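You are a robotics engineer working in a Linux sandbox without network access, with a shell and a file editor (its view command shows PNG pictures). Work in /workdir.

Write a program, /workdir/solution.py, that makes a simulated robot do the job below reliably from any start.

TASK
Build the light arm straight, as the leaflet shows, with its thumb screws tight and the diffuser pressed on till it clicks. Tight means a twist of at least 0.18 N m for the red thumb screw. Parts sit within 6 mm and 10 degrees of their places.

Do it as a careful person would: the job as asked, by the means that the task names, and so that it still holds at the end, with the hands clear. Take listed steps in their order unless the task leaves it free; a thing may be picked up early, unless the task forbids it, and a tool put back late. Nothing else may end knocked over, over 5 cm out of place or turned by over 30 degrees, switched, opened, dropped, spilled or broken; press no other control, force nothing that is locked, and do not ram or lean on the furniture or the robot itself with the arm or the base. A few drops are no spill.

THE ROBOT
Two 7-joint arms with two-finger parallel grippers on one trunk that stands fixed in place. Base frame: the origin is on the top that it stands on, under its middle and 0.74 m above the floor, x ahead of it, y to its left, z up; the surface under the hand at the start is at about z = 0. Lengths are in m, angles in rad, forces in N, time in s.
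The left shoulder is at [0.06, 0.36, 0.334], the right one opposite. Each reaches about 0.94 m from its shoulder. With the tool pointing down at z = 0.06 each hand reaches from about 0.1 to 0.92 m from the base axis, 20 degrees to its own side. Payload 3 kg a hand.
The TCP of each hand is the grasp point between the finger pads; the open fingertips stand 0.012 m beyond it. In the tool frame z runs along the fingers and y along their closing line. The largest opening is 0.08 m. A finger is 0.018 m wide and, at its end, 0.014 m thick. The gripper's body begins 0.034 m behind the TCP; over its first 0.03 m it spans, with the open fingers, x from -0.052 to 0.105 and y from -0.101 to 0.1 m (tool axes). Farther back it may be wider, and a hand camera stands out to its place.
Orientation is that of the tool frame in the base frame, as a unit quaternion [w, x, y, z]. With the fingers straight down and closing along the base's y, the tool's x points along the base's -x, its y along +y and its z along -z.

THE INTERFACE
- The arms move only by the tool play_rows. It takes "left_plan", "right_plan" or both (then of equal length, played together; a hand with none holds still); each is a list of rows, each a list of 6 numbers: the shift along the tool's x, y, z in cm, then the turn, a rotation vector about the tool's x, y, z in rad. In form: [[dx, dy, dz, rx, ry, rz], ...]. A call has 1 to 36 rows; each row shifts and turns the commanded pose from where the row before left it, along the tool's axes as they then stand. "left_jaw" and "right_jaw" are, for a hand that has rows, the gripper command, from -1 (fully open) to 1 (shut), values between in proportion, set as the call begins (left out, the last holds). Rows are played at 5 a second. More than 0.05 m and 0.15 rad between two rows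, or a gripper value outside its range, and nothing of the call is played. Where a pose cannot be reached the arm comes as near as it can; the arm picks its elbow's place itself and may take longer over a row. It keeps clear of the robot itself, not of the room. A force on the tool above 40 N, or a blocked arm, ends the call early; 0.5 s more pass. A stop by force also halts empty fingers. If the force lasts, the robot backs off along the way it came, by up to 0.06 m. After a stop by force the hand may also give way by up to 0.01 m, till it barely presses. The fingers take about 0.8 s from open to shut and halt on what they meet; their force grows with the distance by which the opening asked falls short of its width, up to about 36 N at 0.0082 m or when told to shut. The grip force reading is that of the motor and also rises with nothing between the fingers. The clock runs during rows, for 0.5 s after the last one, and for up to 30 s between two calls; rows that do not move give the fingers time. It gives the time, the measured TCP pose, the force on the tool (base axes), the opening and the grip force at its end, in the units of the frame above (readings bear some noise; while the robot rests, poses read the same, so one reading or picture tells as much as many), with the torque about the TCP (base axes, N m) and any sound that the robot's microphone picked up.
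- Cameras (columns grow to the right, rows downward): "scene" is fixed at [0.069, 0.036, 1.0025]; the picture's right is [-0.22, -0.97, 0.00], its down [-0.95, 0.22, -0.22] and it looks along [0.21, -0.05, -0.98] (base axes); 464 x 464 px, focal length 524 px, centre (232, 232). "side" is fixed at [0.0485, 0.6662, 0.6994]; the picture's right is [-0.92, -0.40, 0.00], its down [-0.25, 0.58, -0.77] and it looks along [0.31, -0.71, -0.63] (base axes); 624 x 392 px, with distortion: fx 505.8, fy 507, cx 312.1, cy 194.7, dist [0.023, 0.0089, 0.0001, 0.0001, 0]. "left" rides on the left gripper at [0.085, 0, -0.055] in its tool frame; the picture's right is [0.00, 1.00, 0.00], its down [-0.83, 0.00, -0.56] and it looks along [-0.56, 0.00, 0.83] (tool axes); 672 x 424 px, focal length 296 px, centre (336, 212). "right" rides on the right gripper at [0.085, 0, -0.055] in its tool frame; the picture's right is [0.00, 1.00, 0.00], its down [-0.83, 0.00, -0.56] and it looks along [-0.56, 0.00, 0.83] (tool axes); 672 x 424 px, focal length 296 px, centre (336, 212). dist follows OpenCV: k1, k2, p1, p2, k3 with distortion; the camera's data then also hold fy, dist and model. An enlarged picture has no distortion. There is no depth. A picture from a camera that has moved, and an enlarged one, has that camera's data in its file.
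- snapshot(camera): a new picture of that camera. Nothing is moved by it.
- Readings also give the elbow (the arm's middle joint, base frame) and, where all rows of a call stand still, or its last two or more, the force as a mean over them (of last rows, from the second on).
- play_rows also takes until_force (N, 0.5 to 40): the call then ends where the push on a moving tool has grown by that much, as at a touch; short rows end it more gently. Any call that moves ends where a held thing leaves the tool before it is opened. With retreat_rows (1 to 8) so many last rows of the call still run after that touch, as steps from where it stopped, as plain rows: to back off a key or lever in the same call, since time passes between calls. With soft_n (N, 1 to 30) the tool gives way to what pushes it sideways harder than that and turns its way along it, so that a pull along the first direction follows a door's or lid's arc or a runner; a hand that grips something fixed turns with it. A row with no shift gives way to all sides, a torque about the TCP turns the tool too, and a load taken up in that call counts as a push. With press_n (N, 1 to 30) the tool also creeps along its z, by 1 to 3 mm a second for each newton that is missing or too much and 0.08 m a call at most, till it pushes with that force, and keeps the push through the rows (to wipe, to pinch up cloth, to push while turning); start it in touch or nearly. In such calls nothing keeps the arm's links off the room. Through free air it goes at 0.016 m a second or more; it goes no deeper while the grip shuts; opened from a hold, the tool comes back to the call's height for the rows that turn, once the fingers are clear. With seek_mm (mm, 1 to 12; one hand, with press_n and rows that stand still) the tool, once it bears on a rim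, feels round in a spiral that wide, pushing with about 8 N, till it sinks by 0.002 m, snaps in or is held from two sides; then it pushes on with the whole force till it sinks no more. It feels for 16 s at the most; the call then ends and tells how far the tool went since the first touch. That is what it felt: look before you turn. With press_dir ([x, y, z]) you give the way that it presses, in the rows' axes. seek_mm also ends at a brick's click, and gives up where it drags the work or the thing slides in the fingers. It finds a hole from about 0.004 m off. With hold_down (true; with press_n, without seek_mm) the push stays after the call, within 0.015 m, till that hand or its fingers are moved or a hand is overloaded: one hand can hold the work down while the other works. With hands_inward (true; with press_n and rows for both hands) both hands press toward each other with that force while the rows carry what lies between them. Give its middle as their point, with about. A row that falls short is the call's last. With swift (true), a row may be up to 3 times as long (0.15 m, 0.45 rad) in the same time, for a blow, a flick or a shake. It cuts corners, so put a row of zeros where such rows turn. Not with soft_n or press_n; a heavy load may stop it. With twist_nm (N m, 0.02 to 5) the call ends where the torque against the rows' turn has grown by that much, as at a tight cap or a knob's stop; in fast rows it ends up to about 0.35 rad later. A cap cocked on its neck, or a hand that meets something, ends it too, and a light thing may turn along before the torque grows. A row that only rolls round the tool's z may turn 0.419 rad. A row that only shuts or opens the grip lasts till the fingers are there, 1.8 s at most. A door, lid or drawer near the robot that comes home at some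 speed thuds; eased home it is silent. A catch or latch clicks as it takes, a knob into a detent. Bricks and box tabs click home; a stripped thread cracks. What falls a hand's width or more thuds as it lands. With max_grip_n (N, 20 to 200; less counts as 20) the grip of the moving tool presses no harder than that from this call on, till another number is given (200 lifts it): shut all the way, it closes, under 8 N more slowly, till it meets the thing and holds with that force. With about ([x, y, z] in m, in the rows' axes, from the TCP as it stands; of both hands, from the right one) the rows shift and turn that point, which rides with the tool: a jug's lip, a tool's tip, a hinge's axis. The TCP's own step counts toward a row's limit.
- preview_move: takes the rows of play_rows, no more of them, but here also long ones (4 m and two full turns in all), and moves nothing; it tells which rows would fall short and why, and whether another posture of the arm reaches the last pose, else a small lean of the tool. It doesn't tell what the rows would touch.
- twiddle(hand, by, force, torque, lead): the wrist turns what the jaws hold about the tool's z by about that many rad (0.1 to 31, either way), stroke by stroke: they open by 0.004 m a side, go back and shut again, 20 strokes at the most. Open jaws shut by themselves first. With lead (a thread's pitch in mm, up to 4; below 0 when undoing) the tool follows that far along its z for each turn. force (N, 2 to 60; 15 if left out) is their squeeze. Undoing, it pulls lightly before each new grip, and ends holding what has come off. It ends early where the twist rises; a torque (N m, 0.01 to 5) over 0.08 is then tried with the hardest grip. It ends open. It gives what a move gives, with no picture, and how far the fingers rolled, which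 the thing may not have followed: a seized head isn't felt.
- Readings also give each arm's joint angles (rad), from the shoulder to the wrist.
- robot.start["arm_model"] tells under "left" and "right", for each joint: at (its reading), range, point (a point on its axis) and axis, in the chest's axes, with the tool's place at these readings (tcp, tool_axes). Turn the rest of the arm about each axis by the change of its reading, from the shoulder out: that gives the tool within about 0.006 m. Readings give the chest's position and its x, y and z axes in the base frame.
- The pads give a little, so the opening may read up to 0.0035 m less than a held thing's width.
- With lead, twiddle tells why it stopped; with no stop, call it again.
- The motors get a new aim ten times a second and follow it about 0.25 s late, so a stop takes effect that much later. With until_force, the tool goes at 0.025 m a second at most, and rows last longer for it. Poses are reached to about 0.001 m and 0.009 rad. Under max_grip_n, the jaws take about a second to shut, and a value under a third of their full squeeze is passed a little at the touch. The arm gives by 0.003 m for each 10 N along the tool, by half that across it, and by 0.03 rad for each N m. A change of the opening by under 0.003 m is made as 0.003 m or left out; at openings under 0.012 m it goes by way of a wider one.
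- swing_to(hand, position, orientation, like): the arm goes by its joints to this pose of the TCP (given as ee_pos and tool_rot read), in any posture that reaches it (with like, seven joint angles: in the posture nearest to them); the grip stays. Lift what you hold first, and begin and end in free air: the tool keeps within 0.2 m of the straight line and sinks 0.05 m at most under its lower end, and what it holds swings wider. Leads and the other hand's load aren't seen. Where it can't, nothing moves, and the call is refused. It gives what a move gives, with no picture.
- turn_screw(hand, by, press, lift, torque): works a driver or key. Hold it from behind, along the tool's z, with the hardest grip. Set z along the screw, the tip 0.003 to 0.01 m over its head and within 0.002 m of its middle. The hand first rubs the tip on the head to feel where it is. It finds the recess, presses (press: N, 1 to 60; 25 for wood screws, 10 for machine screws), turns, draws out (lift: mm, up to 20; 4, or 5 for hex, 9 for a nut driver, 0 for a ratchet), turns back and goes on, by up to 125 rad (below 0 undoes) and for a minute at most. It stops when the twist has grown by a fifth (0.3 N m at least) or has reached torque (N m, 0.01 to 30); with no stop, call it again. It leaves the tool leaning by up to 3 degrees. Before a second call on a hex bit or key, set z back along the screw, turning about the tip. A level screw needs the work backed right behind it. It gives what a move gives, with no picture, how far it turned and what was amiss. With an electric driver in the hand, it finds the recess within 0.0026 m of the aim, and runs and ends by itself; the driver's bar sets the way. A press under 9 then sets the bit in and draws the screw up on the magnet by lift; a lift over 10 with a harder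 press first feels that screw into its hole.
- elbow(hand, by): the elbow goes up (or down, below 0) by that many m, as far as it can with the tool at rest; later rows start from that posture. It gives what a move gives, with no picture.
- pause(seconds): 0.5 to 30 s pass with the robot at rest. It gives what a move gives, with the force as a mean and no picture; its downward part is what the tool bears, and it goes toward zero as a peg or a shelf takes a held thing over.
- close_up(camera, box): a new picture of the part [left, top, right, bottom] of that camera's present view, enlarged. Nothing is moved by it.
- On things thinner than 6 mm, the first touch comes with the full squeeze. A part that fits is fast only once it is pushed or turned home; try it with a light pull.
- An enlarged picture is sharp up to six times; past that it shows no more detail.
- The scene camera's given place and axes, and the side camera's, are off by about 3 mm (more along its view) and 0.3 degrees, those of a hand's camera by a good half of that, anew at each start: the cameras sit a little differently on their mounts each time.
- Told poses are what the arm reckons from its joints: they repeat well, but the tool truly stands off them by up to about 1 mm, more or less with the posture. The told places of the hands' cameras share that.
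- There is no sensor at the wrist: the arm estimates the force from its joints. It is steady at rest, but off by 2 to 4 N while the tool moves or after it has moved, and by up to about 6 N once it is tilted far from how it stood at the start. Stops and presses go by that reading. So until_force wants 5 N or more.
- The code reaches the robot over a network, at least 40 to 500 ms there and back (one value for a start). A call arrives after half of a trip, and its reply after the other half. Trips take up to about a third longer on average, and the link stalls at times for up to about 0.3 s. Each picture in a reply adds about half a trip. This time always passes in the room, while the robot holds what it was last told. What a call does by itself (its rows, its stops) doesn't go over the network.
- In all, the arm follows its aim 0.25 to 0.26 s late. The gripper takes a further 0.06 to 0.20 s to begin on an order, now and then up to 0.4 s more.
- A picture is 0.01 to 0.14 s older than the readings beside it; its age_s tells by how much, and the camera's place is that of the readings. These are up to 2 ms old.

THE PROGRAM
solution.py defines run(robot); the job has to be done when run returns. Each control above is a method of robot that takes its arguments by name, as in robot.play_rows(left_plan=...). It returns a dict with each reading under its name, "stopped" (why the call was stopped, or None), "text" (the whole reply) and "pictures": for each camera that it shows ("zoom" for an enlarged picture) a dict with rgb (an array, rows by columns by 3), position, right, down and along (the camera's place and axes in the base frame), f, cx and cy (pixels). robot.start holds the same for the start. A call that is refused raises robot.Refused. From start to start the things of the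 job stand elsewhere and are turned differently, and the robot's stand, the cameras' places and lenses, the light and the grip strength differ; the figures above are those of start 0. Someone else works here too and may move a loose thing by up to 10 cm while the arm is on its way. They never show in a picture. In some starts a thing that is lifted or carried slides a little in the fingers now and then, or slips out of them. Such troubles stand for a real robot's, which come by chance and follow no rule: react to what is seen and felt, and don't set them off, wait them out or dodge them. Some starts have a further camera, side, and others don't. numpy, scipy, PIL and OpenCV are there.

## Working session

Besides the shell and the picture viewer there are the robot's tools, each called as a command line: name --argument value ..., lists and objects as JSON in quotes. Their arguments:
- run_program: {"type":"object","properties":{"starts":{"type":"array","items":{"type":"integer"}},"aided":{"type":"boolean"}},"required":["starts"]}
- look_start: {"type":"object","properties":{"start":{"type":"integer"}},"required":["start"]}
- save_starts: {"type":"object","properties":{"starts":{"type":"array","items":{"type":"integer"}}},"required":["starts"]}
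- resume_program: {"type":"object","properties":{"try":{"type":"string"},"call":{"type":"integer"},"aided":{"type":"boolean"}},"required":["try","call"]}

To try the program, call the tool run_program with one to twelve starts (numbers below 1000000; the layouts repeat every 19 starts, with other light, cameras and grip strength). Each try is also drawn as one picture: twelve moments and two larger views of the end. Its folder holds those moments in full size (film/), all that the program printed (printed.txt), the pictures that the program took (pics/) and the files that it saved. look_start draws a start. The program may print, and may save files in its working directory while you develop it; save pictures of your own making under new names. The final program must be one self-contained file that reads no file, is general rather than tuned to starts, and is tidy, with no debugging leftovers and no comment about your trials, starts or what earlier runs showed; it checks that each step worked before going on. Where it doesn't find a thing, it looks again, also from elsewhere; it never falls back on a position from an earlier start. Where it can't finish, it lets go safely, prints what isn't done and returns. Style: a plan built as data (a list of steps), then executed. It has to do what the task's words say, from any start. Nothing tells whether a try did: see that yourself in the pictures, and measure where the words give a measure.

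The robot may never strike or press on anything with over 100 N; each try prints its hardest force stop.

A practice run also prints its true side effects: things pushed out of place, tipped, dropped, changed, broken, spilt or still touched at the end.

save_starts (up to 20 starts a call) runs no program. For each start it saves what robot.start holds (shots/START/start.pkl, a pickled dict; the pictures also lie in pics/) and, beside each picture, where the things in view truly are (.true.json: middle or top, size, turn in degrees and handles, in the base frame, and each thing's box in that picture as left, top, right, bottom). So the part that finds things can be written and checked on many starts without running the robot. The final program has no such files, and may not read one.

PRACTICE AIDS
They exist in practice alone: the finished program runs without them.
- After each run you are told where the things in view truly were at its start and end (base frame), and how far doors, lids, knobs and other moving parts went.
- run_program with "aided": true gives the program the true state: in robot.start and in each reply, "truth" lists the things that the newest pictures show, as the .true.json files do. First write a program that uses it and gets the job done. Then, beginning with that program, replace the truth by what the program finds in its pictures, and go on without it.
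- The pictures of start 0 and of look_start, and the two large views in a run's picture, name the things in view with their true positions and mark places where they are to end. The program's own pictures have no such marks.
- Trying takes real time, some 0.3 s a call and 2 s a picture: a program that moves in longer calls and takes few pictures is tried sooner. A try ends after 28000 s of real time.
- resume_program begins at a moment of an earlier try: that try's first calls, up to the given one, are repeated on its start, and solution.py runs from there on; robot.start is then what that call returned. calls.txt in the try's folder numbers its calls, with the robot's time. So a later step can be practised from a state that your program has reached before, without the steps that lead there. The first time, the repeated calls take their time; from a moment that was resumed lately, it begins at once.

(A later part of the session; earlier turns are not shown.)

```bash
cd /workdir; cat src/head.py src/shapes.py src/world.py
```

```text
from contextlib import contextmanager
from dataclasses import dataclass
from functools import cached_property
from itertools import product

import cv2
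import numpy as np
from scipy.linalg import block_diag
from scipy.spatial import ConvexHull, cKDTree
from scipy.spatial.transform import Rotation



# ---------------------------------------------------------------- shapes (given in mm)
MM = 0.001
COMPASS = unit(np.mgrid[-1:2, -1:2, -1:2].reshape(3, -1).T)


class Solid:
    """A convex piece of something."""

    def __init__(self, corners):
        self.corners = np.asarray(corners, float)

    @cached_property
    def hull(self):
        return ConvexHull(self.corners)

    @cached_property
    def planes(self):
        return np.unique(self.hull.equations.round(6), axis=0)

    def distance(self, P):
        return (P @ self.planes[:, :3].T + self.planes[:, 3]).max(-1)

    def hides(self, eye, P, margin=0.0):
        """Whether the piece, grown by the margin, lies between the eye and each of the points."""
        height = self.planes[:, :3] @ eye + self.planes[:, 3] - margin
        slope = (P - eye) @ self.planes[:, :3].T
        t = -height / np.where(np.abs(slope) < 1e-12, 1e-12, slope)
        enter = np.where(slope < 0, t, 0).max(1)
        return enter < np.minimum(np.where(slope >= 0, t, 1).min(1), 0.998)


def skin(solids, step):
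    """Points about a step apart all over the surface of these pieces."""
    points = []
    for solid in solids:
        for triangle in solid.corners[solid.hull.simplices]:
            n = int(np.linalg.norm(triangle - triangle[[1, 2, 0]], axis=1).max() / step * 2) + 1
            a, b = np.triu_indices(n + 1)
            points.append(np.column_stack([a, b - a, n - b]) / n @ triangle)
    points = np.vstack(points)
    points = points[np.argsort(-np.linalg.norm(points - points.mean(0), axis=1))]
    return points[np.unique(np.round(points / step), axis=0, return_index=True)[1]]


def lathe(profile, x=0.0, y=0.0, sides=32):
    """A round piece from (radius, height) pairs."""
    a = np.arange(sides) * 2 * np.pi / sides
    return Solid([[(x + r * np.cos(t)) * MM, (y + r * np.sin(t)) * MM, z * MM] for r, z in profile for t in a])


def disc(r, z0, z1, bevel, x=0.0, y=0.0, sides=32):
    return lathe([(r - bevel, z0), (r, z0 + bevel), (r, z1 - bevel), (r - bevel, z1)], x, y, sides)


def block(xs, ys, zs, radius=0.0):
    """A box with rounded edges."""
    ways = unit([[0, 0, 1], [0, 1, 0], [1, 0, 0], [0, 1, 1], [1, 0, 1], [1, 1, 0], [1, 1, 1]])
    corners = [np.array([sorted(xs)[i], sorted(ys)[j], sorted(zs)[k]])
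               + (2 * np.array([i, j, k]) - 1) * radius * (way - 1)
               for i in (0, 1) for j in (0, 1) for k in (0, 1) for way in ways]
    return Solid(np.unique(corners, axis=0) * MM)


def prongs(x, toward, levels):
    """Round hinge prongs at x, whose necks run 9.5 mm toward the part's body."""
    return [piece for z0, z1 in levels for piece in (
        disc(8, z0, z1, 0.8, x), block((x + 3 * toward, x + 9.5 * toward), (-6.6, 6.6), (z0, z1), 0.4))]


def knob_quarter(way):
    """Two opposite lobes of a thumb screw's knob."""
    return Solid([np.array([s * r * np.cos(a), s * r * np.sin(a), z]) * MM
                  for s in (1, -1) for a in way + np.linspace(-1, 1, 7) * np.pi / 8
                  for bevel, z in ((0.45, 0), (0, -0.45), (0, -10.9), (0.45, -11.35))
                  for r in [12.3 + 0.65 * np.cos(8 * a) - bevel]])


PLUG_LEVELS = ((7.4, 10.3), (14.1, 17.5))
FORK_LEVELS = ((0, 7.0), (10.7, 13.9))


class Kind:
    """A sort of thing: its pieces by colour, the axes that can point up when it lies, and its hinge holes."""

    def __init__(self, name, layers, ups=(UP,), plug=None, fork=None):
        self.name, self.layers, self.ups, self.plug, self.fork = name, layers, unit(ups), plug, fork
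        self.solids = [piece for pieces in layers.values() for piece in pieces]
        self.corners = np.vstack([piece.corners for piece in self.solids])
        self.middle = (self.corners.min(0) + self.corners.max(0)) / 2
        self.radius = np.linalg.norm(self.corners - self.middle, axis=1).max()

    @cached_property
    def points(self):
        return skin(self.solids, 2.5 * MM)

    @cached_property
    def extremes(self):
        return self.corners[np.unique((self.corners @ COMPASS.T).argmax(0))]

    def lying(self, up, yaw, place):
        """Its pose with that axis up and its middle over a place on the ground."""
        T = turn(z=yaw) @ inv(frame([0, 0, 0], up, [0, 1, 0] if abs(up[0]) > 0.5 else [1, 0, 0]))
        middle = apply(T, self.middle)
        return moved(T, place - np.array([middle[0], middle[1], (self.corners @ up).min()]))


@dataclass(eq=False)
class Thing:
    kind: Kind
    T: np.ndarray
    inspected: bool = False

    @property
    def middle(self):
        return apply(self.T, self.kind.middle)

    @property
    def points(self):
        return apply(self.T, self.kind.points)

    @property
    def solids(self):
        return [(piece, self.T) for piece in self.kind.solids]

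    def distance(self, P):
        P = apply(inv(self.T), P)
        return np.min([piece.distance(P) for piece in self.kind.solids], axis=0)

    def hole(self, x):
        """The pose of the upper mouth of the joint at its plug or fork."""
        return self.T @ pose([x, 0, JOINT_HEIGHT])


def arm_kind(name, colour, half):
    pieces = [block((9 - half, half - 9), (-7.7, 7.7), (0, 17.5), 1.0)]
    pieces += prongs(-half, 1, PLUG_LEVELS) + prongs(half, -1, FORK_LEVELS)
    return Kind(name, {colour: pieces}, (UP, (0, 1, 0), (0, -1, 0), -UP), -half * MM, half * MM)


# Arms: origin under the middle, x toward the fork with the nut. Lamp: under its middle, x away from its prongs.
# Grip: under its hinge hole, x along the finished light arm. Screw: on top of its knob, z up when it stands.
BLUE = arm_kind("long blue arm", "blue", 40)
GOLD = arm_kind("short gold arm", "gold", 26)
LAMP = Kind("video lamp", {
    "dark": [lathe([(21.8, 0), (23, 1.2), (23, 14)]), lathe([(20, 14), (20, 18.8), (18.8, 20)]),
             block((-28, -20), (-7.7, 7.7), (0, 14), 0.5), block((-31, -25.5), (-7.7, 7.7), (0, 17.5), 1.0)]
    + prongs(-40, 1, PLUG_LEVELS),
    "white": [lathe([(17.5, 19.9), (17.5, 20.1)])]}, (UP, -UP), plug=-40 * MM)
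SCREW = Kind("red thumb screw", {
    "red": [knob_quarter(k * np.pi / 4) for k in range(4)] + [lathe([(4.3, -11.3), (5, -25), (5, -28)], sides=24)],
    None: [lathe([(2.5, -28), (2.5, -43), (1.3, -45)], sides=12)]}, ((1, 0, 0), (0.95, 0, 0.31), -UP))
DIFFUSER = Kind("white diffuser", {
    "white": [lathe([(24, 0), (24, 11.2), (20, 13.6), (14, 15), (7, 15.8), (0.1, 16)])]}, (UP, -UP))
CRADLE = [piece for s in (1, -1) for piece in (
    block((-27, -8), (16.5 * s, 22.7 * s), (0, 7), 0.6), block((-8.5, -3.1), (6.7 * s, 22.7 * s), (0, 7), 0.6),
    block((-114, -96.6), (16.5 * s, 22.7 * s), (0, 7), 0.6), block((-120.5, -113.5), (6.7 * s, 22.7 * s), (0, 7), 0.6))]
GRIP = Kind("hand grip", {"dark": [block((-113, -9), (-16, 16), (0, 21.4), 4.0)] + prongs(0, -1, FORK_LEVELS) + CRADLE},
            fork=0.0)
HOLDER = Kind("screw holder", {"white": [block((81.5, 205.5), (50, 86), (0, 22))]})
BOARD = Kind("board", {"grey": [block((-206.5, 333.5), (-140, 100), (-8, 0))]})
BOARD_TOP = 8 * MM
# The leaflet: origin at the middle of its lower edge, x away from the robot.
LEAFLET = Kind("leaflet", {"grey": [Solid([[x * MM, y * MM, z * MM] for y in (-210, 210)
                                           for x, z in ((0, 2), (3, 0), (139, 265), (142, 263))])]})
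KNOB, SCREW_LENGTH, JOINT_HEIGHT = 12 * MM, 45 * MM, 17.5 * MM

HAND_BODY = [Solid([[x * MM, y * s * MM, z * MM] for s in (1, -1) for x, y, z in (
                (-15, 100, -34), (15, 100, -34), (-20, 103, -42), (20, 103, -42), (-22, 102, -108), (22, 102, -108))]),
             block((-52, -20), (-20, 20), (-86, -45)), lathe([(46, -94), (46, -160)], sides=12),
             Solid(block((-14, 14), (-15, 15), (-28, 1)).corners @ rot([0, -0.597, 0]).T + [0.085, 0, -0.055]),
             block((20, 85), (-7, 7), (-104, -66))]


def finger(s):
    """Pad and shank of one finger, with the pad's face at y = 0."""
    pad = [(x * t, y, z) for t in (1, -1) for y in (0, 14.2) for x, z in ((8.8, -6.6), (8.8, 8.5), (6, 12))]
    shank = [(x * t, y, z) for t in (1, -1) for x, y, z in (
        (8.8, 7, -6), (8.8, 16, -6), (10.5, 26, -22), (10.5, 26, -34), (10.5, 10, -34), (10.5, 10, -22))]
    return [Solid(np.array(corners) * [MM, s * MM, MM]) for corners in (pad, shank)]


FINGERS = {s: finger(s) for s in (1, -1)}
FINGER_POINTS = {s: skin(FINGERS[s], 3 * MM) for s in (1, -1)}
BODY_POINTS = skin(HAND_BODY, 8 * MM)


def pads(opening):
    """The hand's two dark pads, behind what hides them and their uneven inner faces."""
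    covers, dark = [], []
    for s in (1, -1):
        y = opening / MM / 2
        covers += [block((-11, 11), (s * (y - 2), s * (y + 2)), (-8, 13)), block((-10, 10), (s * (y + 7.5), s * (y + 16)), (-14, -6))]
        dark.append(Solid([[x * MM, s * (y + side) * MM, z * MM] for side in (0, 9.5)
                           for x, z in ((8.8, -5.45), (8.8, 9.67), (6, 11.7), (-8.8, 9.5), (-8.8, -5.45))]))
    return Kind("pads", {None: covers, "dark": dark})


def hand_solids(T, opening):
    """The hand as (piece, pose) pairs, fingers first."""
    return ([(piece, T @ pose([0, s * opening / 2, 0])) for s in (1, -1) for piece in FINGERS[s]]
            + [(piece, T) for piece in HAND_BODY])


def hand_points(T, opening):
    return apply(T, np.vstack([FINGER_POINTS[s] + [0, s * opening / 2, 0] for s in (1, -1)] + [BODY_POINTS]))


def hand_distance(T, opening, P):
    """How near the hand at T comes to these points (0.03 m at most)."""
    P = apply(inv(T), P)
    P = P[(np.abs(P - [0.025, 0, -0.07]) < [0.11, 0.135, 0.115]).all(1)]
    if not len(P):
        return 0.03
    return min(0.03, *(piece.distance(P - at[:3, 3]).min() for piece, at in hand_solids(np.eye(4), opening)))


# Balls that cover the arm: link (8 is the tool), radius, first and last centre, number.
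BALL_ROWS = (
    (0, 78, (-75, 0, 50), (0, 0, 60), 2), (0, 62, (0, 0, 130), (0, 0, 130), 1),
    (1, 60, (0, 0, -150), (0, -45, -70), 2), (1, 58, (0, -72, 0), (0, 0, 0), 2),
    (2, 58, (0, 0, 72), (0, 0, 72), 1), (2, 60, (0, -70, 45), (0, -190, 0), 3),
    (3, 60, (0, 0, -80), (82, 55, 0), 3), (4, 58, (0, 0, 55), (-82, 85, 0), 3),
    (5, 60, (0, 0, -225), (0, 35, -180), 2), (5, 42, (0, 70, -135), (0, 85, -50), 3),
    (5, 52, (0, 76, 0), (0, 76, 0), 1), (6, 54, (0, 0, 5), (44, 0, 0), 2),
    (6, 50, (88, 45, 0), (88, -25, 0), 3), (7, 50, (0, 0, 80), (0, 0, 80), 1),
    (7, 30, (42, 42, 83), (58, 58, 85), 2),
    (8, 30, (0, -80, -58), (0, 80, -58), 5), (8, 30, (0, -80, -88), (0, 80, -88), 5),
    (8, 28, (-35, 0, -65), (-35, 0, -65), 1), (8, 24, (92, 0, -66), (55, 0, -85), 2),
    (8, 22, (0, -45, -22), (0, 45, -22), 4), (8, 16, (0, -42, 0), (0, 42, 0), 5))
BALL_LINK = np.array([row[0] for row in BALL_ROWS for _ in range(row[4])])
BALL_RADIUS = np.array([row[1] for row in BALL_ROWS for _ in range(row[4])]) * MM
BALL_CENTRE = np.vstack([np.linspace(*row[2:]) for row in BALL_ROWS]) * MM


def balls(frames):
    own = frames[:, BALL_LINK]
    return np.einsum("nbij,bj->nbi", own[..., :3, :3], BALL_CENTRE) + own[..., :3, 3]


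def box_distance(P, low, high):
    out = np.maximum(np.asarray(low) - P, P - high)
    return np.linalg.norm(np.maximum(out, 0), axis=-1) + np.minimum(out.max(-1), 0)


BALLS = {radius: Solid(radius * 1.1 * COMPASS) for radius in BALL_RADIUS}


def link_solids(hand, q):
    """The arm without its hand as (piece, pose) pairs."""
    return [(BALLS[radius], pose(centre)) for link, radius, centre
            in zip(BALL_LINK, BALL_RADIUS, balls(link_frames(hand, q))[0]) if link < 8]


# ---------------------------------------------------------------- what is where
COUNT = {SCREW: 3, BLUE: 1, GOLD: 1, LAMP: 1, DIFFUSER: 1}
SURE = 0.6
MOUNTS = Kind("robot's mounts", {None: [block((-60, 95), (-55, 55), (0, 95))]
                                 + [block((-95, 140), (s * 265, s * 455), (0, 25)) for s in (1, -1)]})
HOLDER_SEATS = [pose([x * MM, 68 * MM, 50.5 * MM]) for x in (99.5, 143.5, 187.5)]


class World:
    def __init__(self):
        self.board = self.holder = self.leaflet = None
        self.mounts = Thing(MOUNTS, np.eye(4))
        self.built, self.loose = [], []

    def set_board(self, T):
        self.board, self.holder = Thing(BOARD, T), Thing(HOLDER, T)

    @property
    def room(self):
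        """The far wall's x and the right wall's y."""
        return self.board.middle[:2] + [0.40, -0.62]

    def things(self, without=()):
        return [thing for thing in [self.holder] + self.built + self.loose if thing not in without]

    def missing(self, kind):
        return COUNT[kind] - sum(thing.kind is kind for thing in self.built + self.loose)

    def solids(self, without=()):
        return [pair for thing in self.things(without) + [self.leaflet, self.mounts] for pair in thing.solids]

    def inside_board(self, P):
        """How far within the board's edge these points are."""
        low, high = BOARD.corners.min(0), BOARD.corners.max(0)
        return -box_distance(apply(inv(self.board.T), P)[..., :2], low[:2], high[:2])

    def ground(self, P, margin=0.0):
        return np.where(self.inside_board(P) > -margin, BOARD_TOP, 0.0)

    def on_table(self, P):
        return (P[..., 0] > 0.02) & (P[..., 0] < self.room[0]) & (P[..., 1] > self.room[1]) & (P[..., 1] < 0.55)

    def maps(self, view, hiders):
        """The evidence for loose things in a view."""
        ground = view.on_level(np.stack(np.mgrid[:view.shape[0], :view.shape[1]][::-1], -1), BOARD_TOP)
        grow = int(np.clip(2 * MM / view.pixel(view.on_level(view.centre, 0)), 1, 12))
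        known = self.on_table(ground) & ~view.mask([pair for pair in hiders if pair[0] not in HOLDER.solids], grow)
        holder = view.mask(self.holder.solids, grow)
        maps = evidence(view, known & ~holder, self.inside_board(ground) > 0)
        maps["red"] += known * holder * np.clip(likeness("red", view.rgb) / 0.2, 0, 1)
        return maps

    def rested(self, view, kind, T, hiders):
        """Fits a thing once more, now with the knowledge that it lies on the ground."""
        up = max(kind.ups, key=lambda axis: axis @ T[2, :3])
        inside = self.inside_board(apply(T, kind.points))
        flat = kind is not SCREW and up @ T[2, :3] > 0.993 and not inside.min() < 2 * MM < inside.max() + 4 * MM
        middle = apply(T, kind.middle)
        prior = pose(middle, rot(np.cross(T[:3, :3] @ up, UP)) if flat else np.eye(3)) @ pose(-middle) @ T
        P = apply(prior, kind.points)
        ray = middle - view.eye
        prior = moved(prior, -ray / ray[2] * (P[:, 2] - self.ground(P, -1 * MM)).min())
        tilt = 0.004 if flat else 0.1
        return fit(view, kind, prior, hiders, 2 * MM, (5 * MM, 5 * MM, 1 * MM), (tilt, tilt, 0.2))

    def plausibility(self, kind, T):
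        """Near 1 for a pose in which a thing rests on the ground or in the holder; upright ones come first."""
        P = apply(T, kind.points)
        if kind is SCREW and T[2, 2] > 0.9:
            return 1.0
        return (1 if kind is SCREW or T[2, 2] > 0.8 else 0.92) / (1 + ((P[:, 2] - self.ground(P)).min() / (8 * MM)) ** 2)

    def identify(self, view, maps, kind, uv, hiders):
        """The best pose for a thing of this kind near a pixel, and how well it agrees with the picture."""
        place = view.on_level(uv, BOARD_TOP + 10 * MM)
        place[2] = self.ground(place)
        guesses = []
        for up in kind.ups:
            round_ = kind in (SCREW, DIFFUSER) and abs(up[2]) > 0.9
            tried = [match(view, maps, kind, kind.lying(up, yaw, place), kind.radius)
                     for yaw in np.arange(1 if round_ else 24) * np.pi / 12]
            best = int(np.argmax([total for total, _, _ in tried]))
            guesses += [tried[best]] + ([tried[best - 12]] if kind.fork else [])
        fits = []
        for total, _, T in guesses:
            if total > 0.6 * max(guess[0] for guess in guesses):
                found = best_fit(view, kind, [T], hiders, 5 * MM, (8 * MM, 8 * MM, 4 * MM), (0.2,) * 3)[0]
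                fits.append(self.rested(view, kind, found, hiders))
        for seat in HOLDER_SEATS if kind is SCREW else ():
            T = self.holder.T @ seat
            if np.linalg.norm(view.project(T[:3, 3]) - uv) * view.pixel(T[:3, 3]) < 0.025:
                fits.append(best_fit(view, kind, [T], hiders, 4 * MM, (2 * MM, 2 * MM, 1 * MM), (0.02, 0.02, 1)))
        sums = [match(view, maps, kind, T, 0) for T, _ in fits]
        most = max([1e-9] + [total for total, _, _ in sums])
        rated = [((share + total / most) / 2 * np.clip(filled / 0.4, 0, 1) * np.clip(share / 0.4, 0, 1)
                  * self.plausibility(kind, T), T) for (T, share), (total, filled, _) in zip(fits, sums)]
        return max(rated, key=lambda pair: pair[0], default=(0.0, None))

    def search(self, view, hiders):
        """Adds those of the missing things that lie well within the view to the loose ones."""
        maps = self.maps(view, hiders)
        for kind in COUNT:
            passed = 0
            while self.missing(kind) and passed < 3 and len(candidates := spots(view, maps, kind, passed + 1)) > passed:
                score, T = self.identify(view, maps, kind, candidates[passed], hiders)
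                if score < SURE or not view.shows(view.project(apply(T, kind.extremes)), 3).all():
                    passed += 1
                    continue
                self.loose.append(Thing(kind, T))
                hiders = hiders + self.loose[-1].solids
                covered = view.mask(self.loose[-1].solids, 2)
                for image in maps.values():
                    image[covered] = 0
```

```bash
cd /workdir; cat src/kin.py src/arms.py
```

```text
# ---------------------------------------------------------------- geometry
HANDS = ("left", "right")
UP = np.array([0.0, 0.0, 1.0])


def unit(v):
    v = np.asarray(v, float)
    return v / np.maximum(np.linalg.norm(v, axis=-1, keepdims=True), 1e-12)


def rot(v):
    return Rotation.from_rotvec(v).as_matrix()


def rotvec(R):
    return Rotation.from_matrix(R).as_rotvec()


def pose(p=(0, 0, 0), R=np.eye(3)):
    T = np.eye(4)
    T[:3, :3], T[:3, 3] = R, p
    return T


def turn(x=0.0, y=0.0, z=0.0):
    return pose(R=rot([x, y, z]))


def inv(T):
    return pose(-T[:3, :3].T @ T[:3, 3], T[:3, :3].T)


def apply(T, P):
    return np.asarray(P, float) @ T[:3, :3].T + T[:3, 3]


def moved(T, d):
    return pose(d) @ T


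def yaw_of(T):
    return np.arctan2(T[1, 0], T[0, 0])


def wrap(a):
    return (a + np.pi) % (2 * np.pi) - np.pi


def gap(A, B):
    """Distance and angle between two poses."""
    return np.linalg.norm(A[:3, 3] - B[:3, 3]), np.linalg.norm(rotvec(A[:3, :3].T @ B[:3, :3]))


def within(difference, distance, angle):
    return difference[0] < distance and difference[1] < angle


def frame(p, z, x):
    """The pose at p with this z axis and its x axis as near to x as can be."""
    z = unit(z)
    x = unit(np.asarray(x, float) - np.dot(x, z) * z)
    return pose(p, np.column_stack([x, np.cross(z, x), z]))


def tool_down(p, heading):
    """Fingers straight down, the hand's camera looking along this heading."""
    return frame(p, -UP, [-np.cos(heading), -np.sin(heading), 0])


# ---------------------------------------------------------------- kinematics
# The left arm is the mirror image of the right one.
DH_A = (0, 0, 0, 0.0825, -0.0825, 0, 0.088)
DH_D = (0.333, 0, 0.316, 0, 0.384, 0, 0)
DH_TWIST = np.pi / 2 * np.array([0, -1, 1, 1, -1, 1, 1])
JOINT_SIGN = np.array([1, 1, 1, -1, 1, -1, 1])
JOINT_ZERO = np.array([0, 0, 0, 0, 0, np.pi, np.pi / 4])
JOINT_LOW = np.array([-2.862, -1.727, -2.862, 0.105, -2.862, -0.575, -3.647])
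JOINT_HIGH = np.array([2.862, 1.727, 2.862, 3.036, 2.862, 3.124, 2.076])
ARM_BASE = pose([0.06, -0.36, 0.001])
FLANGE = pose([0, 0, 0.207]) @ turn(z=3 * np.pi / 4)
MIRROR = np.diag([1.0, -1.0, 1.0, 1.0])


def joint_frame(i, angle):
    c, s = np.cos(angle), np.sin(angle)
    ca, sa = np.cos(DH_TWIST[i]), np.sin(DH_TWIST[i])
    T = np.zeros((len(angle), 4, 4))
    T[:, 0, 0], T[:, 0, 1], T[:, 0, 3] = c, -s, DH_A[i]
    T[:, 1, 0], T[:, 1, 1], T[:, 1, 2], T[:, 1, 3] = s * ca, c * ca, -sa, -sa * DH_D[i]
    T[:, 2, 0], T[:, 2, 1], T[:, 2, 2], T[:, 2, 3] = s * sa, c * sa, ca, ca * DH_D[i]
    T[:, 3, 3] = 1
    return T


def link_frames(hand, q):
    """Frames of the base, the seven links and the tool for each row of q."""
    angle = np.atleast_2d(q) * JOINT_SIGN + JOINT_ZERO
    frames = [np.broadcast_to(ARM_BASE, (len(angle), 4, 4))]
    for i in range(7):
        frames.append(frames[-1] @ joint_frame(i, angle[:, i]))
    frames = np.stack(frames + [frames[-1] @ FLANGE], 1)
    if hand == "left":
        frames = MIRROR @ frames
        frames[:, 8] = frames[:, 8] @ MIRROR
    return frames


def tool_at(hand, q):
    return link_frames(hand, q)[0, 8]


def postures(hand, T, last_joint=None):
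    """All joint vectors (elbow bent the usual way) that put the tool at T."""
    if hand == "left":
        T = MIRROR @ T @ MIRROR
    if last_joint is None:
        last_joint = np.arange(JOINT_LOW[6], JOINT_HIGH[6], 0.03)
    a7 = np.tile(last_joint + JOINT_ZERO[6], 2)
    branch = np.repeat([1.0, -1.0], len(last_joint))
    F6 = inv(ARM_BASE) @ T @ inv(FLANGE) @ np.linalg.inv(joint_frame(6, a7))
    to_shoulder = np.einsum("nji,nj->ni", F6[:, :3, :3], [0, 0, DH_D[0]] - F6[:, :3, 3])
    upper, fore = np.hypot(DH_D[2], DH_A[3]), np.hypot(DH_D[4], DH_A[3])
    with np.errstate(invalid="ignore"):
        inner = np.arccos((upper ** 2 + fore ** 2 - (to_shoulder ** 2).sum(1)) / (2 * upper * fore))
        a4 = inner + np.arctan2(DH_D[2], DH_A[3]) + np.arctan2(DH_D[4], DH_A[3]) - 2 * np.pi
        across = DH_A[3] * (1 - np.cos(a4)) - DH_D[2] * np.sin(a4)
        along = DH_A[3] * np.sin(a4) - DH_D[2] * np.cos(a4) - DH_D[4]
        x, y, z = to_shoulder.T
        a6 = np.arctan2(x, y) + branch * np.arccos(along / np.hypot(x, y))
    a5 = np.arctan2(z / across, (x * np.cos(a6) - y * np.sin(a6)) / across)
    ok = np.isfinite(a6)
    F6, a4, a5, a6, a7 = F6[ok], a4[ok], a5[ok], a6[ok], a7[ok]
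    lower = joint_frame(3, a4) @ joint_frame(4, a5) @ joint_frame(5, a6)
    R3 = F6[:, :3, :3] @ lower[:, :3, :3].transpose(0, 2, 1)
    found = []
    for s in (1, -1):
        a1 = np.arctan2(s * R3[:, 1, 2], s * R3[:, 0, 2])
        a2 = s * np.arccos(np.clip(R3[:, 2, 2], -1, 1))
        a3 = np.arctan2(s * R3[:, 2, 1], -s * R3[:, 2, 0])
        found.append((np.column_stack([a1, a2, a3, a4, a5, a6, a7]) - JOINT_ZERO) * JOINT_SIGN)
    middle = (JOINT_LOW + JOINT_HIGH) / 2
    q = middle + wrap(np.vstack(found) - middle)
    return q[((q > JOINT_LOW) & (q < JOINT_HIGH)).all(1)]


# ---------------------------------------------------------------- moving
OTHER = {"left": "right", "right": "left"}
PARKED = {"left": tool_down([0.42, 0.39, 0.33], 0), "right": tool_down([0.42, -0.38, 0.33], 0)}
CLUTTER_TOP = 0.06
LEAFLET_TOP = 0.27


class Trouble(Exception):
    """Something did not go as planned."""


class Undone(Trouble):
    """What the step before had put in place is no longer so."""


def discomfort(Q):
    """What speaks against each posture: joints near their ends, the elbow and wrist far off the arm's plane."""
    slack = np.minimum(Q - JOINT_LOW, JOINT_HIGH - Q)
    return (0.08 / slack).sum(-1) + Q[..., 2] ** 2 * 0.6 + Q[..., 4] ** 2 * 0.25 + Q[..., 0] ** 2 * 0.2


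class Arms:
    """Moves the arms clear of the room and of each other, and keeps track of them and of what they hold."""

    def __init__(self, robot, world):
        self.robot, self.world = robot, world
        self.reading = dict(robot.start)
        self.aim = {hand: self.tool(hand) for hand in HANDS}
        self.held, self.hold = dict.fromkeys(HANDS), dict.fromkeys(HANDS)
        self.refused = {hand: [] for hand in HANDS}
        self.parked = {hand: min(postures(hand, PARKED[hand]), key=discomfort) for hand in HANDS}
        self.dice, self.restlessness = np.random.default_rng(0), 0.0

    def whim(self):
        """A random cost, so that a step that has failed is tried in another way."""
        return self.restlessness * self.dice.random()

    def tool(self, hand):
        w, x, y, z = self.reading[hand + "_tool_rot"]
        return pose(self.reading[hand + "_ee_pos"], Rotation.from_quat([x, y, z, w]).as_matrix())

    def joints(self, hand):
        return np.array(self.reading[hand + "_joint angles"])

    def opening(self, hand):
        return self.reading[hand + "_gripper_width"]

    def solids(self, camera):
        """What this camera can see of the arms, as (piece, pose) pairs: of its own hand, only the fingers."""
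        return [pair for hand in HANDS for pair in link_solids(hand, self.joints(hand))
                + hand_solids(self.tool(hand), self.opening(hand))[:4 if hand == camera else None]]

    def call(self, control, **arguments):
        reply = getattr(self.robot, control)(**arguments)
        self.reading.update(reply)
        for hand in HANDS:
            if thing := self.held[hand]:
                thing.T = self.tool(hand) @ self.hold[hand]
                if self.opening(hand) < 3 * MM:
                    self.take(hand, None)
                    self.aim = {side: self.tool(side) for side in HANDS}
                    self.world.loose.remove(thing)
                    raise Trouble(f"the {thing.kind.name} slipped out of the {hand} hand")
        return reply

    def take(self, hand, thing):
        """Notes that the hand holds this thing where it now is, or nothing."""
        self.held[hand] = thing
        self.hold[hand] = inv(self.tool(hand)) @ thing.T if thing else None

    def note_hold(self, thing):
        for hand in HANDS:
            if self.held[hand] is thing:
                self.take(hand, thing)

    def clearance(self, hand, Q, other, with_hand=True):
        """For each posture, the least distance to the room, to the arm itself and to the other arm."""
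        frames = link_frames(hand, Q)
        centres = balls(frames)
        chosen = (BALL_LINK >= 3) & (with_hand | (BALL_LINK < 8))
        C, R = centres[:, chosen], BALL_RADIUS[chosen]
        if with_hand and self.held[hand]:
            load = apply(self.hold[hand], self.held[hand].kind.extremes)
            load = np.einsum("nij,bj->nbi", frames[:, 8, :3, :3], load) + frames[:, None, 8, :3, 3]
            C, R = np.concatenate([C, load], 1), np.concatenate([R, np.zeros(load.shape[1])])
        gaps = [box_distance(C, (-0.25, -0.08, 0), (0.03, 0.08, 1.4)), box_distance(C, (-0.06, -0.06, 0), (0.1, 0.06, 0.1)),
                box_distance(C, (-1, 0.66, 0), (2, 2, 1.0))]
        if self.world.leaflet:
            far, right = self.world.room
            gaps += [C[..., 2] - CLUTTER_TOP + 0.012, self.world.leaflet.distance(C), far - C[..., 0], C[..., 1] - right,
                     box_distance(C, (far - 0.25, -2, 0.73), (2, 2, 2))]
        else:
            gaps += [box_distance(C, (0.42, -1, 0), (2, 1, LEAFLET_TOP)), C[..., 2] - CLUTTER_TOP, C[..., 1] + 0.54,
                     box_distance(C, (0.44, -2, 0.73), (2, 2, 2))]
        least = (np.min(gaps, axis=0) - R).min(1)
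        theirs = balls(link_frames(OTHER[hand], other))[0]
        apart = np.linalg.norm(C[:, :, None] - theirs, axis=-1) - R[:, None] - BALL_RADIUS
        outer, inner = BALL_LINK >= 6, BALL_LINK <= 2
        own = (np.linalg.norm(centres[:, outer, None] - centres[:, None, inner], axis=-1)
               - BALL_RADIUS[outer, None] - BALL_RADIUS[inner] - 0.02)
        return np.min([least, apart.min((1, 2)), own.min((1, 2))], axis=0)

    def postures(self, hand, poses, other=None, alone=False, roll=0.15):
        """Good postures for a hover pose and for close poses that the tool goes on to, and their cost; or None.

        The other arm is taken to stand as given, else to be parked (alone), else to stay where it is.
        """
        if other is None:
            other = self.parked[OTHER[hand]] if alone else self.joints(OTHER[hand])
        slack = np.array([0.12] * 6 + [roll])
        options = [Q[((Q > JOINT_LOW + slack) & (Q < JOINT_HIGH - slack)).all(1)] for Q in (postures(hand, T) for T in poses)]
        if not all(len(Q) for Q in options):
            return None
        chains = [options[-1]]
        for Q in options[-2::-1]:
            chains.insert(0, Q[cKDTree(Q).query(chains[0])[1]])
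        chains = np.stack(chains, 1)
        cost = discomfort(chains).mean(1)
        good = np.abs(np.diff(chains, axis=1)).max((1, 2), initial=0) < 0.9
        for q in self.refused[hand]:
            good &= np.abs(chains - q).max(2).min(1) > 0.2
        order = cost + 0.1 * np.linalg.norm(chains[:, 0] - self.joints(hand), axis=1)
        for _ in range(12):
            if not good.any():
                break
            best = np.where(good, order, np.inf).argmin()
            chain = chains[best]
            if (self.clearance(hand, chain[:1], other)[0] > 0.006
                    and self.clearance(hand, chain, other, with_hand=False).min() > 0.012):
                return chain, cost[best]
            good &= np.abs(chains[:, -1] - chain[-1]).max(1) > 0.25
        return None

    def passable(self, hand, a, b, ends):
        """Whether a swing from posture a to b stays clear. Near the ends of the whole way it may come as close as they do."""
        Q = np.linspace(a, b, int(np.abs(b - a).max() / 0.04) + 3)
        P = link_frames(hand, Q)[:, 8, :3, 3]
        along = unit(P[-1] - P[0])
        astray = np.linalg.norm(P - P[0] - np.clip((P - P[0]) @ along, 0, np.linalg.norm(P[-1] - P[0]))[:, None] * along, axis=1)
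        if astray.max() > 0.15 or P[:, 2].min() < min(P[0, 2], P[-1, 2]) - 0.035:
            return False
        needed = np.min([np.minimum(0.025, room - 0.003 + 0.04 * np.linalg.norm(Q - q, axis=1)) for q, room in ends], axis=0)
        other = self.joints(OTHER[hand])
        return all((self.clearance(hand, Q[k::4], other) > needed[k::4]).all() for k in (2, 0, 1, 3)[:len(Q)] if k < len(Q))

    def path(self, hand, goal):
        """Postures through which the arm can swing to the goal, or None."""
        start = self.joints(hand)
        ends = [(q, self.clearance(hand, q[None], self.joints(OTHER[hand]))[0]) for q in (start, goal)]
        if self.passable(hand, start, goal, ends):
            return [goal]
        branches = [[[start]], [[goal]]]
        for attempt in range(400):
            via = start + (goal - start) * self.dice.uniform(0.1, 0.9) + self.dice.normal(0, 0.06 + 0.003 * attempt, 7)
            via = np.clip(via, JOINT_LOW + 0.15, JOINT_HIGH - 0.15)
            if self.clearance(hand, via[None], self.joints(OTHER[hand]))[0] < 0.025:
                continue
            links = []
            for ways in branches:
                nearest = sorted(ways, key=lambda way: np.linalg.norm(way[-1] - via) + len(way))[:3]
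                links.append(next((way for way in nearest if self.passable(hand, way[-1], via, ends)), None))
                if links[-1]:
                    ways.append(links[-1] + [via])
            if all(links):
                return links[0][1:] + [via] + links[1][::-1]
        return None

    def swing(self, hand, q, T):
        """Takes the arm through free air to posture q, which has the tool at T. False if there is no way."""
        way = self.path(hand, q)
        for via in way or ():
            target = T if via is way[-1] else tool_at(hand, via)
            x, y, z, w = Rotation.from_matrix(target[:3, :3]).as_quat().tolist()
            try:
                reply = self.call("swing_to", hand=hand, position=target[:3, 3].tolist(), orientation=[w, x, y, z],
                                  like=via.tolist())
            except self.robot.Refused:
                self.refused[hand].append(via)
                return self.swing(hand, q, T) if via is not way[-1] else False
            self.aim[hand] = self.tool(hand) if reply["stopped"] else target
            if reply["stopped"]:
                raise Trouble(f"the {hand} arm was stopped: {reply['stopped']}")
        return way is not None

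    def go(self, hand, poses, roll=0.15):
        """Takes the tool to the first pose, in a posture from which it can go on to the others. False if it can't."""
        for _ in range(3):
            found = self.postures(hand, poses, roll=roll)
            if found is None:
                return False
            if self.swing(hand, found[0][0], poses[0]):
                rows = rows_through(poses, 0.03)
                if not rows or "every row is in reach" in self.robot.preview_move(**{hand + "_plan": rows})["text"]:
                    return True
            self.refused[hand].append(found[0][-1])
        return False

    def line(self, hand, T, step=0.025, via=(), **options):
        """Moves the tool straight to T. True if something stopped it on the way."""
        reply = self.call("play_rows", **{hand + "_plan": rows_through([self.aim[hand], *via, T], step)}, **options)
        short = bool(reply["stopped"]) or gap(self.tool(hand), T)[0] > 0.008
        self.aim[hand] = self.tool(hand) if short else T
        return short

    def shift(self, hand, by, step=0.025, **options):
        return self.line(hand, moved(self.aim[hand], by), step, **options)

    def settle(self, hand, T, away=None, slack=0.45 * MM):
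        """Comes to T anew till the tool reads T. The arm passes over small steps, so each try starts a little way off."""
        aim, away = T, -T[:3, 2] if away is None else away
        for _ in range(4):
            if within(gap(self.tool(hand), T), slack, 20 * slack):
                return
            if self.line(hand, aim, via=[moved(aim, 2.5 * MM * away)]):
                raise Trouble(f"the {hand} hand met something")
            aim = moved(aim, (T - self.tool(hand))[:3, 3] / 2)

    def jaws(self, hand, opening, **options):
        command = float(np.clip(1 - opening / 0.04, -1, 1))
        return self.call("play_rows", **{hand + "_plan": [[0.0] * 6], hand + "_jaw": command}, **options)

    def park(self, hand):
        if gap(self.tool(hand), PARKED[hand])[0] > 0.01 and not self.go(hand, [PARKED[hand]]):
            raise Trouble(f"the {hand} arm finds no way to its parking place")

    def use(self, hand):
        self.park(OTHER[hand])


def rows_between(A, B, step):
    distance, angle = gap(A, B)
    count = int(np.clip(np.ceil(max(distance / step, angle / 0.1)), 1, 36))
    swivel = rotvec(A[:3, :3].T @ B[:3, :3]) / count
    stride = A[:3, :3].T @ (B[:3, 3] - A[:3, 3]) / count
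    return [[*(100 * rot(-k * swivel) @ stride).tolist(), *swivel.tolist()] for k in range(count)]


def rows_through(poses, step):
    return [row for a, b in zip(poses, poses[1:]) for row in rows_between(a, b, step)]
```

```bash
cd /workdir; cat src/eyes.py; cat t4.py; cat mk.sh
```

```text
# ---------------------------------------------------------------- looking
HOVER = 0.115
FLAT = dict(shift=(0.02, 0.02, 0.1 * MM), tilt=(0.001, 0.001, 0.1))
TABLE_HALVES = [np.array([[x, side * y, 0] for x in (0.1, 0.58) for y in (-0.06, 0.42)]) for side in (1, -1)]
LOOKOUTS = [(hand, tool_down([x, side * y, 0.3], side * heading)) for x, y, heading in (
    (0.35, 0.12, 0), (0.3, 0.0, -1.6), (0.35, 0.36, 0), (0.3, 0.05, 3.1), (0.36, 0.3, 1.6))
    for hand, side in (("left", 1), ("right", -1))]


def slides(T, tool):
    """Poses that a thing may have slid to from T between the pads."""
    return [tool @ pose([x, 0, z]) @ turn(y=angle) @ inv(tool) @ T
            for x, z, angle in product((-6 * MM, 0, 6 * MM), (0, 5 * MM), (-0.3, 0, 0.3))]


class Eyes:
    """Finds and measures things with the cameras, allowing for how each one really sits on its mount."""

    def __init__(self, robot, arms, world):
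        self.robot, self.arms, self.world = robot, arms, world
        self.lens, self.told, self.grey = {}, {}, {}
        self.error = {camera: np.eye(4) for camera in ("scene",) + HANDS}

    def carrier(self, camera):
        return np.eye(4) if camera == "scene" else self.arms.tool(camera)

    def expected(self, camera, carrier):
        """The geometry of the camera's whole view with its hand at that pose."""
        return View(self.lens[camera], carrier @ self.error[camera] @ self.told[camera], self.grey[camera])

    def hiders(self, camera, *without):
        return self.world.solids(without) + self.arms.solids(camera)

    def view(self, camera, points=None, border=0.0):
        """A new picture, enlarged to show these points with a border round them."""
        self.arms.call("pause", seconds=0.5)
        if camera not in self.lens:
            picture = self.lens[camera] = self.robot.snapshot(camera=camera)["pictures"][camera]
            self.told[camera] = inv(self.carrier(camera)) @ camera_pose(picture)
            self.grey[camera] = np.full(3, np.median(picture["rgb"]))
        whole = self.expected(camera, self.carrier(camera))
        size = np.array(whole.shape[::-1])
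        low, span = np.zeros(2), size
        if points is not None:
            uv = whole.project(points)
            extent = np.ptp(uv, axis=0) + 2 * border / abs(whole.pixel(points.mean(0)))
            span = size * np.clip((extent / size).max(), 1 / 6, 1)
            low = np.clip((uv.min(0) + uv.max(0) - span) / 2, 0, size - span)
        box = np.round([*low, *(low + span)]).astype(int).tolist()
        picture = self.robot.close_up(camera=camera, box=box)["pictures"]["zoom"]
        told = self.told[camera]
        view = View(picture, camera_pose(picture) @ inv(told) @ self.error[camera] @ told, self.grey[camera])
        if self.world.leaflet:
            bare = view.mask(self.world.board.solids) & ~view.mask(self.hiders(camera), 5)
            if bare.mean() > 0.15:
                self.grey[camera] = np.median(picture["rgb"][bare], axis=0)
        return View(picture, view.camera, self.grey[camera])

    def calibrate(self, hand):
        """Learns from the pads of its open hand where a camera really sits."""
        self.arms.jaws(hand, 0.08)
        kind = pads(self.arms.opening(hand))
        for heading in (0, 0.8, -0.8):
            if heading and not self.arms.go(hand, [tool_down(PARKED[hand][:3, 3], heading)]):
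                continue
            view = self.view(hand, apply(self.arms.tool(hand), kind.corners), 8 * MM)
            T = self.arms.tool(hand)
            for reach in (7 * MM, 3 * MM):
                T, share = fit(view, kind, T, (), reach, (3 * MM,) * 3, (0.001,) * 3)
            if share > 0.5:
                self.error[hand] = inv(T) @ self.arms.tool(hand) @ self.error[hand]
                return self.arms.park(hand)
        raise Trouble(f"the {hand} camera does not see its fingers")

    def find_board(self):
        """Finds the board, which carries the grip and the screw holder, and the leaflet behind it."""
        for camera in ("scene", "scene") + HANDS:
            if camera != "scene":
                self.arms.use(camera)
                self.arms.go(camera, [tool_down([0.32, 0, 0.42], 0)])
            view = self.view(camera, np.vstack(TABLE_HALVES) if camera == "scene" else None)
            hiders = self.arms.solids(camera)
            plate = find_plate(view, (0.24, 0.54), (0.2, 0.5), np.radians(np.arange(-6, 7, 2)))
            T = moved(plate @ turn(z=-np.pi / 2) @ pose(-BOARD.middle * [1, 1, 0]), BOARD_TOP * UP)
            self.grey[camera] = np.median(view.picture["rgb"][view.mask(Thing(BOARD, T).solids)], axis=0)
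            view = View(view.picture, view.camera, self.grey[camera])
            T, share = fit(view, BOARD, T, hiders, 8 * MM, **FLAT)
            foot = find_plate(view, (0.06, 0.42), plate[0, 3] + np.array([0.15, 0.3]), np.radians(np.arange(-12, 13, 2)))
            foot, foot_share = fit(view, LEAFLET, foot @ pose([-0.03, 0, 0]), hiders, 10 * MM, **FLAT)
            if share > 0.4 and foot_share > 0.15:
                self.world.set_board(T)
                self.world.built, self.world.leaflet = [Thing(GRIP, T)], Thing(LEAFLET, foot)
                return camera
        raise Trouble("the board and the leaflet are not to be seen")

    def measure_grip(self, camera):
        """Measures the grip from close by, and makes the camera that found the board agree."""
        world, grip = self.world, self.world.built[0]
        for hand, heading in (("left", 0), ("left", -1.5), ("right", 0), ("right", 1.5)):
            self.arms.use(hand)
            if not self.arms.go(hand, [tool_down(grip.middle * [1, 1, 0] + [-0.02, 0, HOVER], heading)]):
                continue
            view = self.view(hand, grip.points, 15 * MM)
            T = grip.T
            for reach in (12 * MM, 6 * MM, 2 * MM):
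                T, share = fit(view, GRIP, T, self.hiders(hand, grip), reach, (0.02, 0.02, 0.5 * MM), (0.002, 0.002, 0.1))
            if share > 0.5:
                level = pose([*T[:2, 3], BOARD_TOP]) @ turn(z=yaw_of(T))
                change = level @ inv(grip.T)
                if camera == "scene":
                    self.error[camera] = change @ self.error[camera]
                grip.T, world.leaflet.T = T, change @ world.leaflet.T
                return world.set_board(level)
        raise Trouble("the hand grip is not in its cradle")

    def survey(self):
        """Brings the loose things up to date, from above and, for any that are missing, with the hands' cameras."""
        world = self.world
        for hand in HANDS:
            self.arms.park(hand)
        held = [thing for thing in world.loose if thing in self.arms.held.values()]
        known, world.loose = [thing for thing in world.loose if thing not in held], list(held)
        for half in TABLE_HALVES:
            world.search(self.view("scene", half), self.hiders("scene"))
        for old in known[:]:
            for i, new in enumerate(world.loose):
                if new.kind is old.kind and new not in held and old.distance(new.points).max() < 7 * MM:
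                    world.loose[i] = old if old.inspected else new
                    known.remove(old)
                    break
        for old in known:
            if world.missing(old.kind):
                world.loose.append(old)
        for hand, tool in LOOKOUTS:
            if any(world.missing(kind) for kind in COUNT) and not self.arms.held[hand]:
                self.arms.use(hand)
                if self.arms.go(hand, [tool]):
                    world.search(self.view(hand), self.hiders(hand))

    def recognise(self, hand, thing):
        """Finds out anew how a loose thing lies, if the hand's camera sees it near where it was."""
        view = self.view(hand, thing.points, 15 * MM)
        hiders = self.hiders(hand, thing)
        score, T = self.world.identify(view, self.world.maps(view, hiders), thing.kind, view.project(thing.middle), hiders)
        if score >= SURE:
            thing.T, thing.inspected = T, True
        return score >= SURE

    def vantages(self, thing):
        """Hands and tool poses for a look at a thing, best first: unhidden, in an easy posture, from a telling side."""
        options, points = [], thing.points[::9]
        others = self.world.solids([thing])
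        length = thing.T[:3, 2 if thing.kind is SCREW else 0] * (thing.kind is not DIFFUSER)
        slant = 0.8 if thing.kind is SCREW else 0
        for heading in np.arange(12) * np.pi / 6:
            way = np.array([np.cos(heading), np.sin(heading), 0])
            for ahead, cost in ((0.04, 0), (0, 0.3), (-0.04, 1)):
                tool = tool_down(thing.middle * [1, 1, 0] - ahead * way + (HOVER + 0.005) * UP, heading)
                view = self.expected("left", tool)
                cost += 6 * hidden(view, points, in_the_way(view, thing.kind, thing.T, others), 2 * MM).mean()
                options += [(cost + 2 * (abs(way @ length) - slant) ** 2 + found[1], hand, tool) for hand in HANDS
                            if not self.arms.held[hand] and (found := self.arms.postures(hand, [tool], alone=True))]
        return [option[1:] for option in sorted(options, key=lambda option: option[0])]

    def inspect(self, thing):
        """Measures a loose thing and its near neighbours from close by."""
        tried = []
        for hand, tool in self.vantages(thing):
            if len(tried) == 2:
                break
            if any(gap(tool, other)[1] < 0.8 for other in tried):
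                continue
            self.arms.use(hand)
            if not self.arms.go(hand, [tool]):
                continue
            if self.recognise(hand, thing):
                whole = self.expected(hand, tool)
                for other in self.world.loose:
                    if (not other.inspected and thing.distance(other.points).min() < 0.04
                            and whole.shows(whole.project(other.points)).all()):
                        self.recognise(hand, other)
                return
            tried.append(tool)
        self.world.loose.remove(thing)
        raise Trouble(f"the {thing.kind.name} is no longer where it was")

    def refit(self, hand, thing, reach=3 * MM, tilt=(0.004, 0.004, 0.03)):
        """Measures a thing whose pose is nearly known. False if it is not there."""
        view = self.view(hand, thing.points, 2 * reach)
        terms = self.hiders(hand, thing), reach, (reach, reach, reach / 3), tilt
        T, share = best_fit(view, thing.kind, [thing.T], *terms)
        if share > 0.45:
            thing.T = T
            self.arms.note_hold(thing)
        return share > 0.45

    def see_held(self, hand):
        """Measures how a thing sits in the hand. False if it can't be made out."""
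        thing, tool = self.arms.held[hand], self.arms.tool(hand)
        view = self.view(hand, thing.points, 10 * MM)
        spindle = thing.kind is SCREW and abs(thing.T[:3, 2] @ tool[:3, 1]) < 0.7
        axes = frame((0, 0, 0), thing.T[:3, 2], np.cross(tool[:3, 1], thing.T[:3, 2])) if spindle else tool
        terms = self.arms.solids(hand), 4 * MM, (4 * MM, MM, 4 * MM), (0.02, 0.2, 0.3 if spindle else 0.02), axes[:3, :3]
        T, share = best_fit(view, thing.kind, [thing.T], *terms)
        if share < 0.65:
            T, share = max((T, share + 0.1), best_fit(view, thing.kind, slides(thing.T, tool), *terms), key=lambda pair: pair[1])
        if share > 0.4:
            thing.T = T
            self.arms.note_hold(thing)
        return share > 0.4

    def see_offered(self, hand, thing):
        """Measures where the thing that the other hand holds is, as this hand reckons it. False if it isn't there."""
        view = self.view(hand, thing.points, 8 * MM)
        terms = self.arms.solids(hand), 5 * MM, (2 * MM,) * 3, (0.02, 0.02, 0.3 if thing.kind is SCREW else 0.02)
        T, share = best_fit(view, thing.kind, [thing.T], *terms, thing.T[:3, :3])
        if share < 0.65:
            T, share = best_fit(view, thing.kind, slides(thing.T, self.arms.tool(OTHER[hand])), *terms, thing.T[:3, :3])
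        if share > 0.4:
            thing.T = T
            self.arms.note_hold(thing)
        return share > 0.4
exec(open('dev.py').read())
r=Rec('012_start15',63); f=pickle.load(open('runs/012_start15/f063.pkl','rb'))
g=Grasp(inv(f['T'])@r.tool,0.0095); print(desc(g.tool), g.tool[:3,2])
for o in grasps(SCREW,-g.tool[:3,2],LEAST_SPREAD,np.pi):
    if -o.tool[2,2]>=np.cos(0.26): print(np.round(o.tool[:3,3]*1000,1),np.round(o.tool[:3,2],2),'par %.2f'%(o.tool[:3,1]@g.tool[:3,1]),hands_fit(g,o),[ (round(1000*hand_distance(a.tool,a.width+s,hand_points(b.tool,b.width+s)),1),round(1000*hand_distance(a.tool,a.width,apply(b.tool,BODY_POINTS)),1)) for a,b in ((g,o),(o,g)) for s in (0,WIDE)]) if abs(o.tool[:3,1]@g.tool[:3,1])>0.95 and o.width>0.02 else None
print('mounts')
w=r.world
for K,p,yaw in ((LAMP,[0.254,-0.270,0],8),(DIFFUSER,[0.135,-0.217,0],0),(LAMP,[0.158,-0.255,0],87),(SCREW,[0.141,-0.238,0],-58)):
    w.set_board(pose([0.315,0.0935,0.008])@turn(z=-np.pi/2)); w.built=[Thing(GRIP,w.board.T)]; t=Thing(K,K.lying(K.ups[0],np.radians(yaw),np.array(p))); w.loose=[t]; pl=Planner(r.arms,w); r.arms.reading['left_joint angles']=r.arms.parked['left']; r.arms.reading['right_joint angles']=r.arms.parked['right']
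    n=0; print(K.name,'inside',w.inside_board(t.points).max())
    for gr in sorted(grasps(K,t.T[2,:3]),key=lambda g:strain(g,t.T@g.tool))[:400:16]:
        tool=t.T@gr.tool; a,b=pl.room(tool,gr.width+NARROW,[t])
        print('  ',np.round(tool[:3,3]*1000),np.round(tool[:3,2],2),np.round(tool[:3,1],2),'ground %.1f least %.1f'%(a*1000,b*1000),clears_itself(K,gr),[bool(r.arms.postures(h,[above(tool),tool],alone=True)) for h in HANDS],[len(postures(h,tool)) for h in HANDS])
#!/bin/bash
# usage: mk.sh extra-files...
cd /workdir; cat src/head.py src/kin.py src/shapes.py src/vision.py src/world.py src/arms.py src/eyes.py src/grasps.py src/job.py $(for f in "$@"; do echo src/$f.py; done) > solution.py; python3 -c "import ast;ast.parse(open('solution.py').read())" && wc -l solution.py
```

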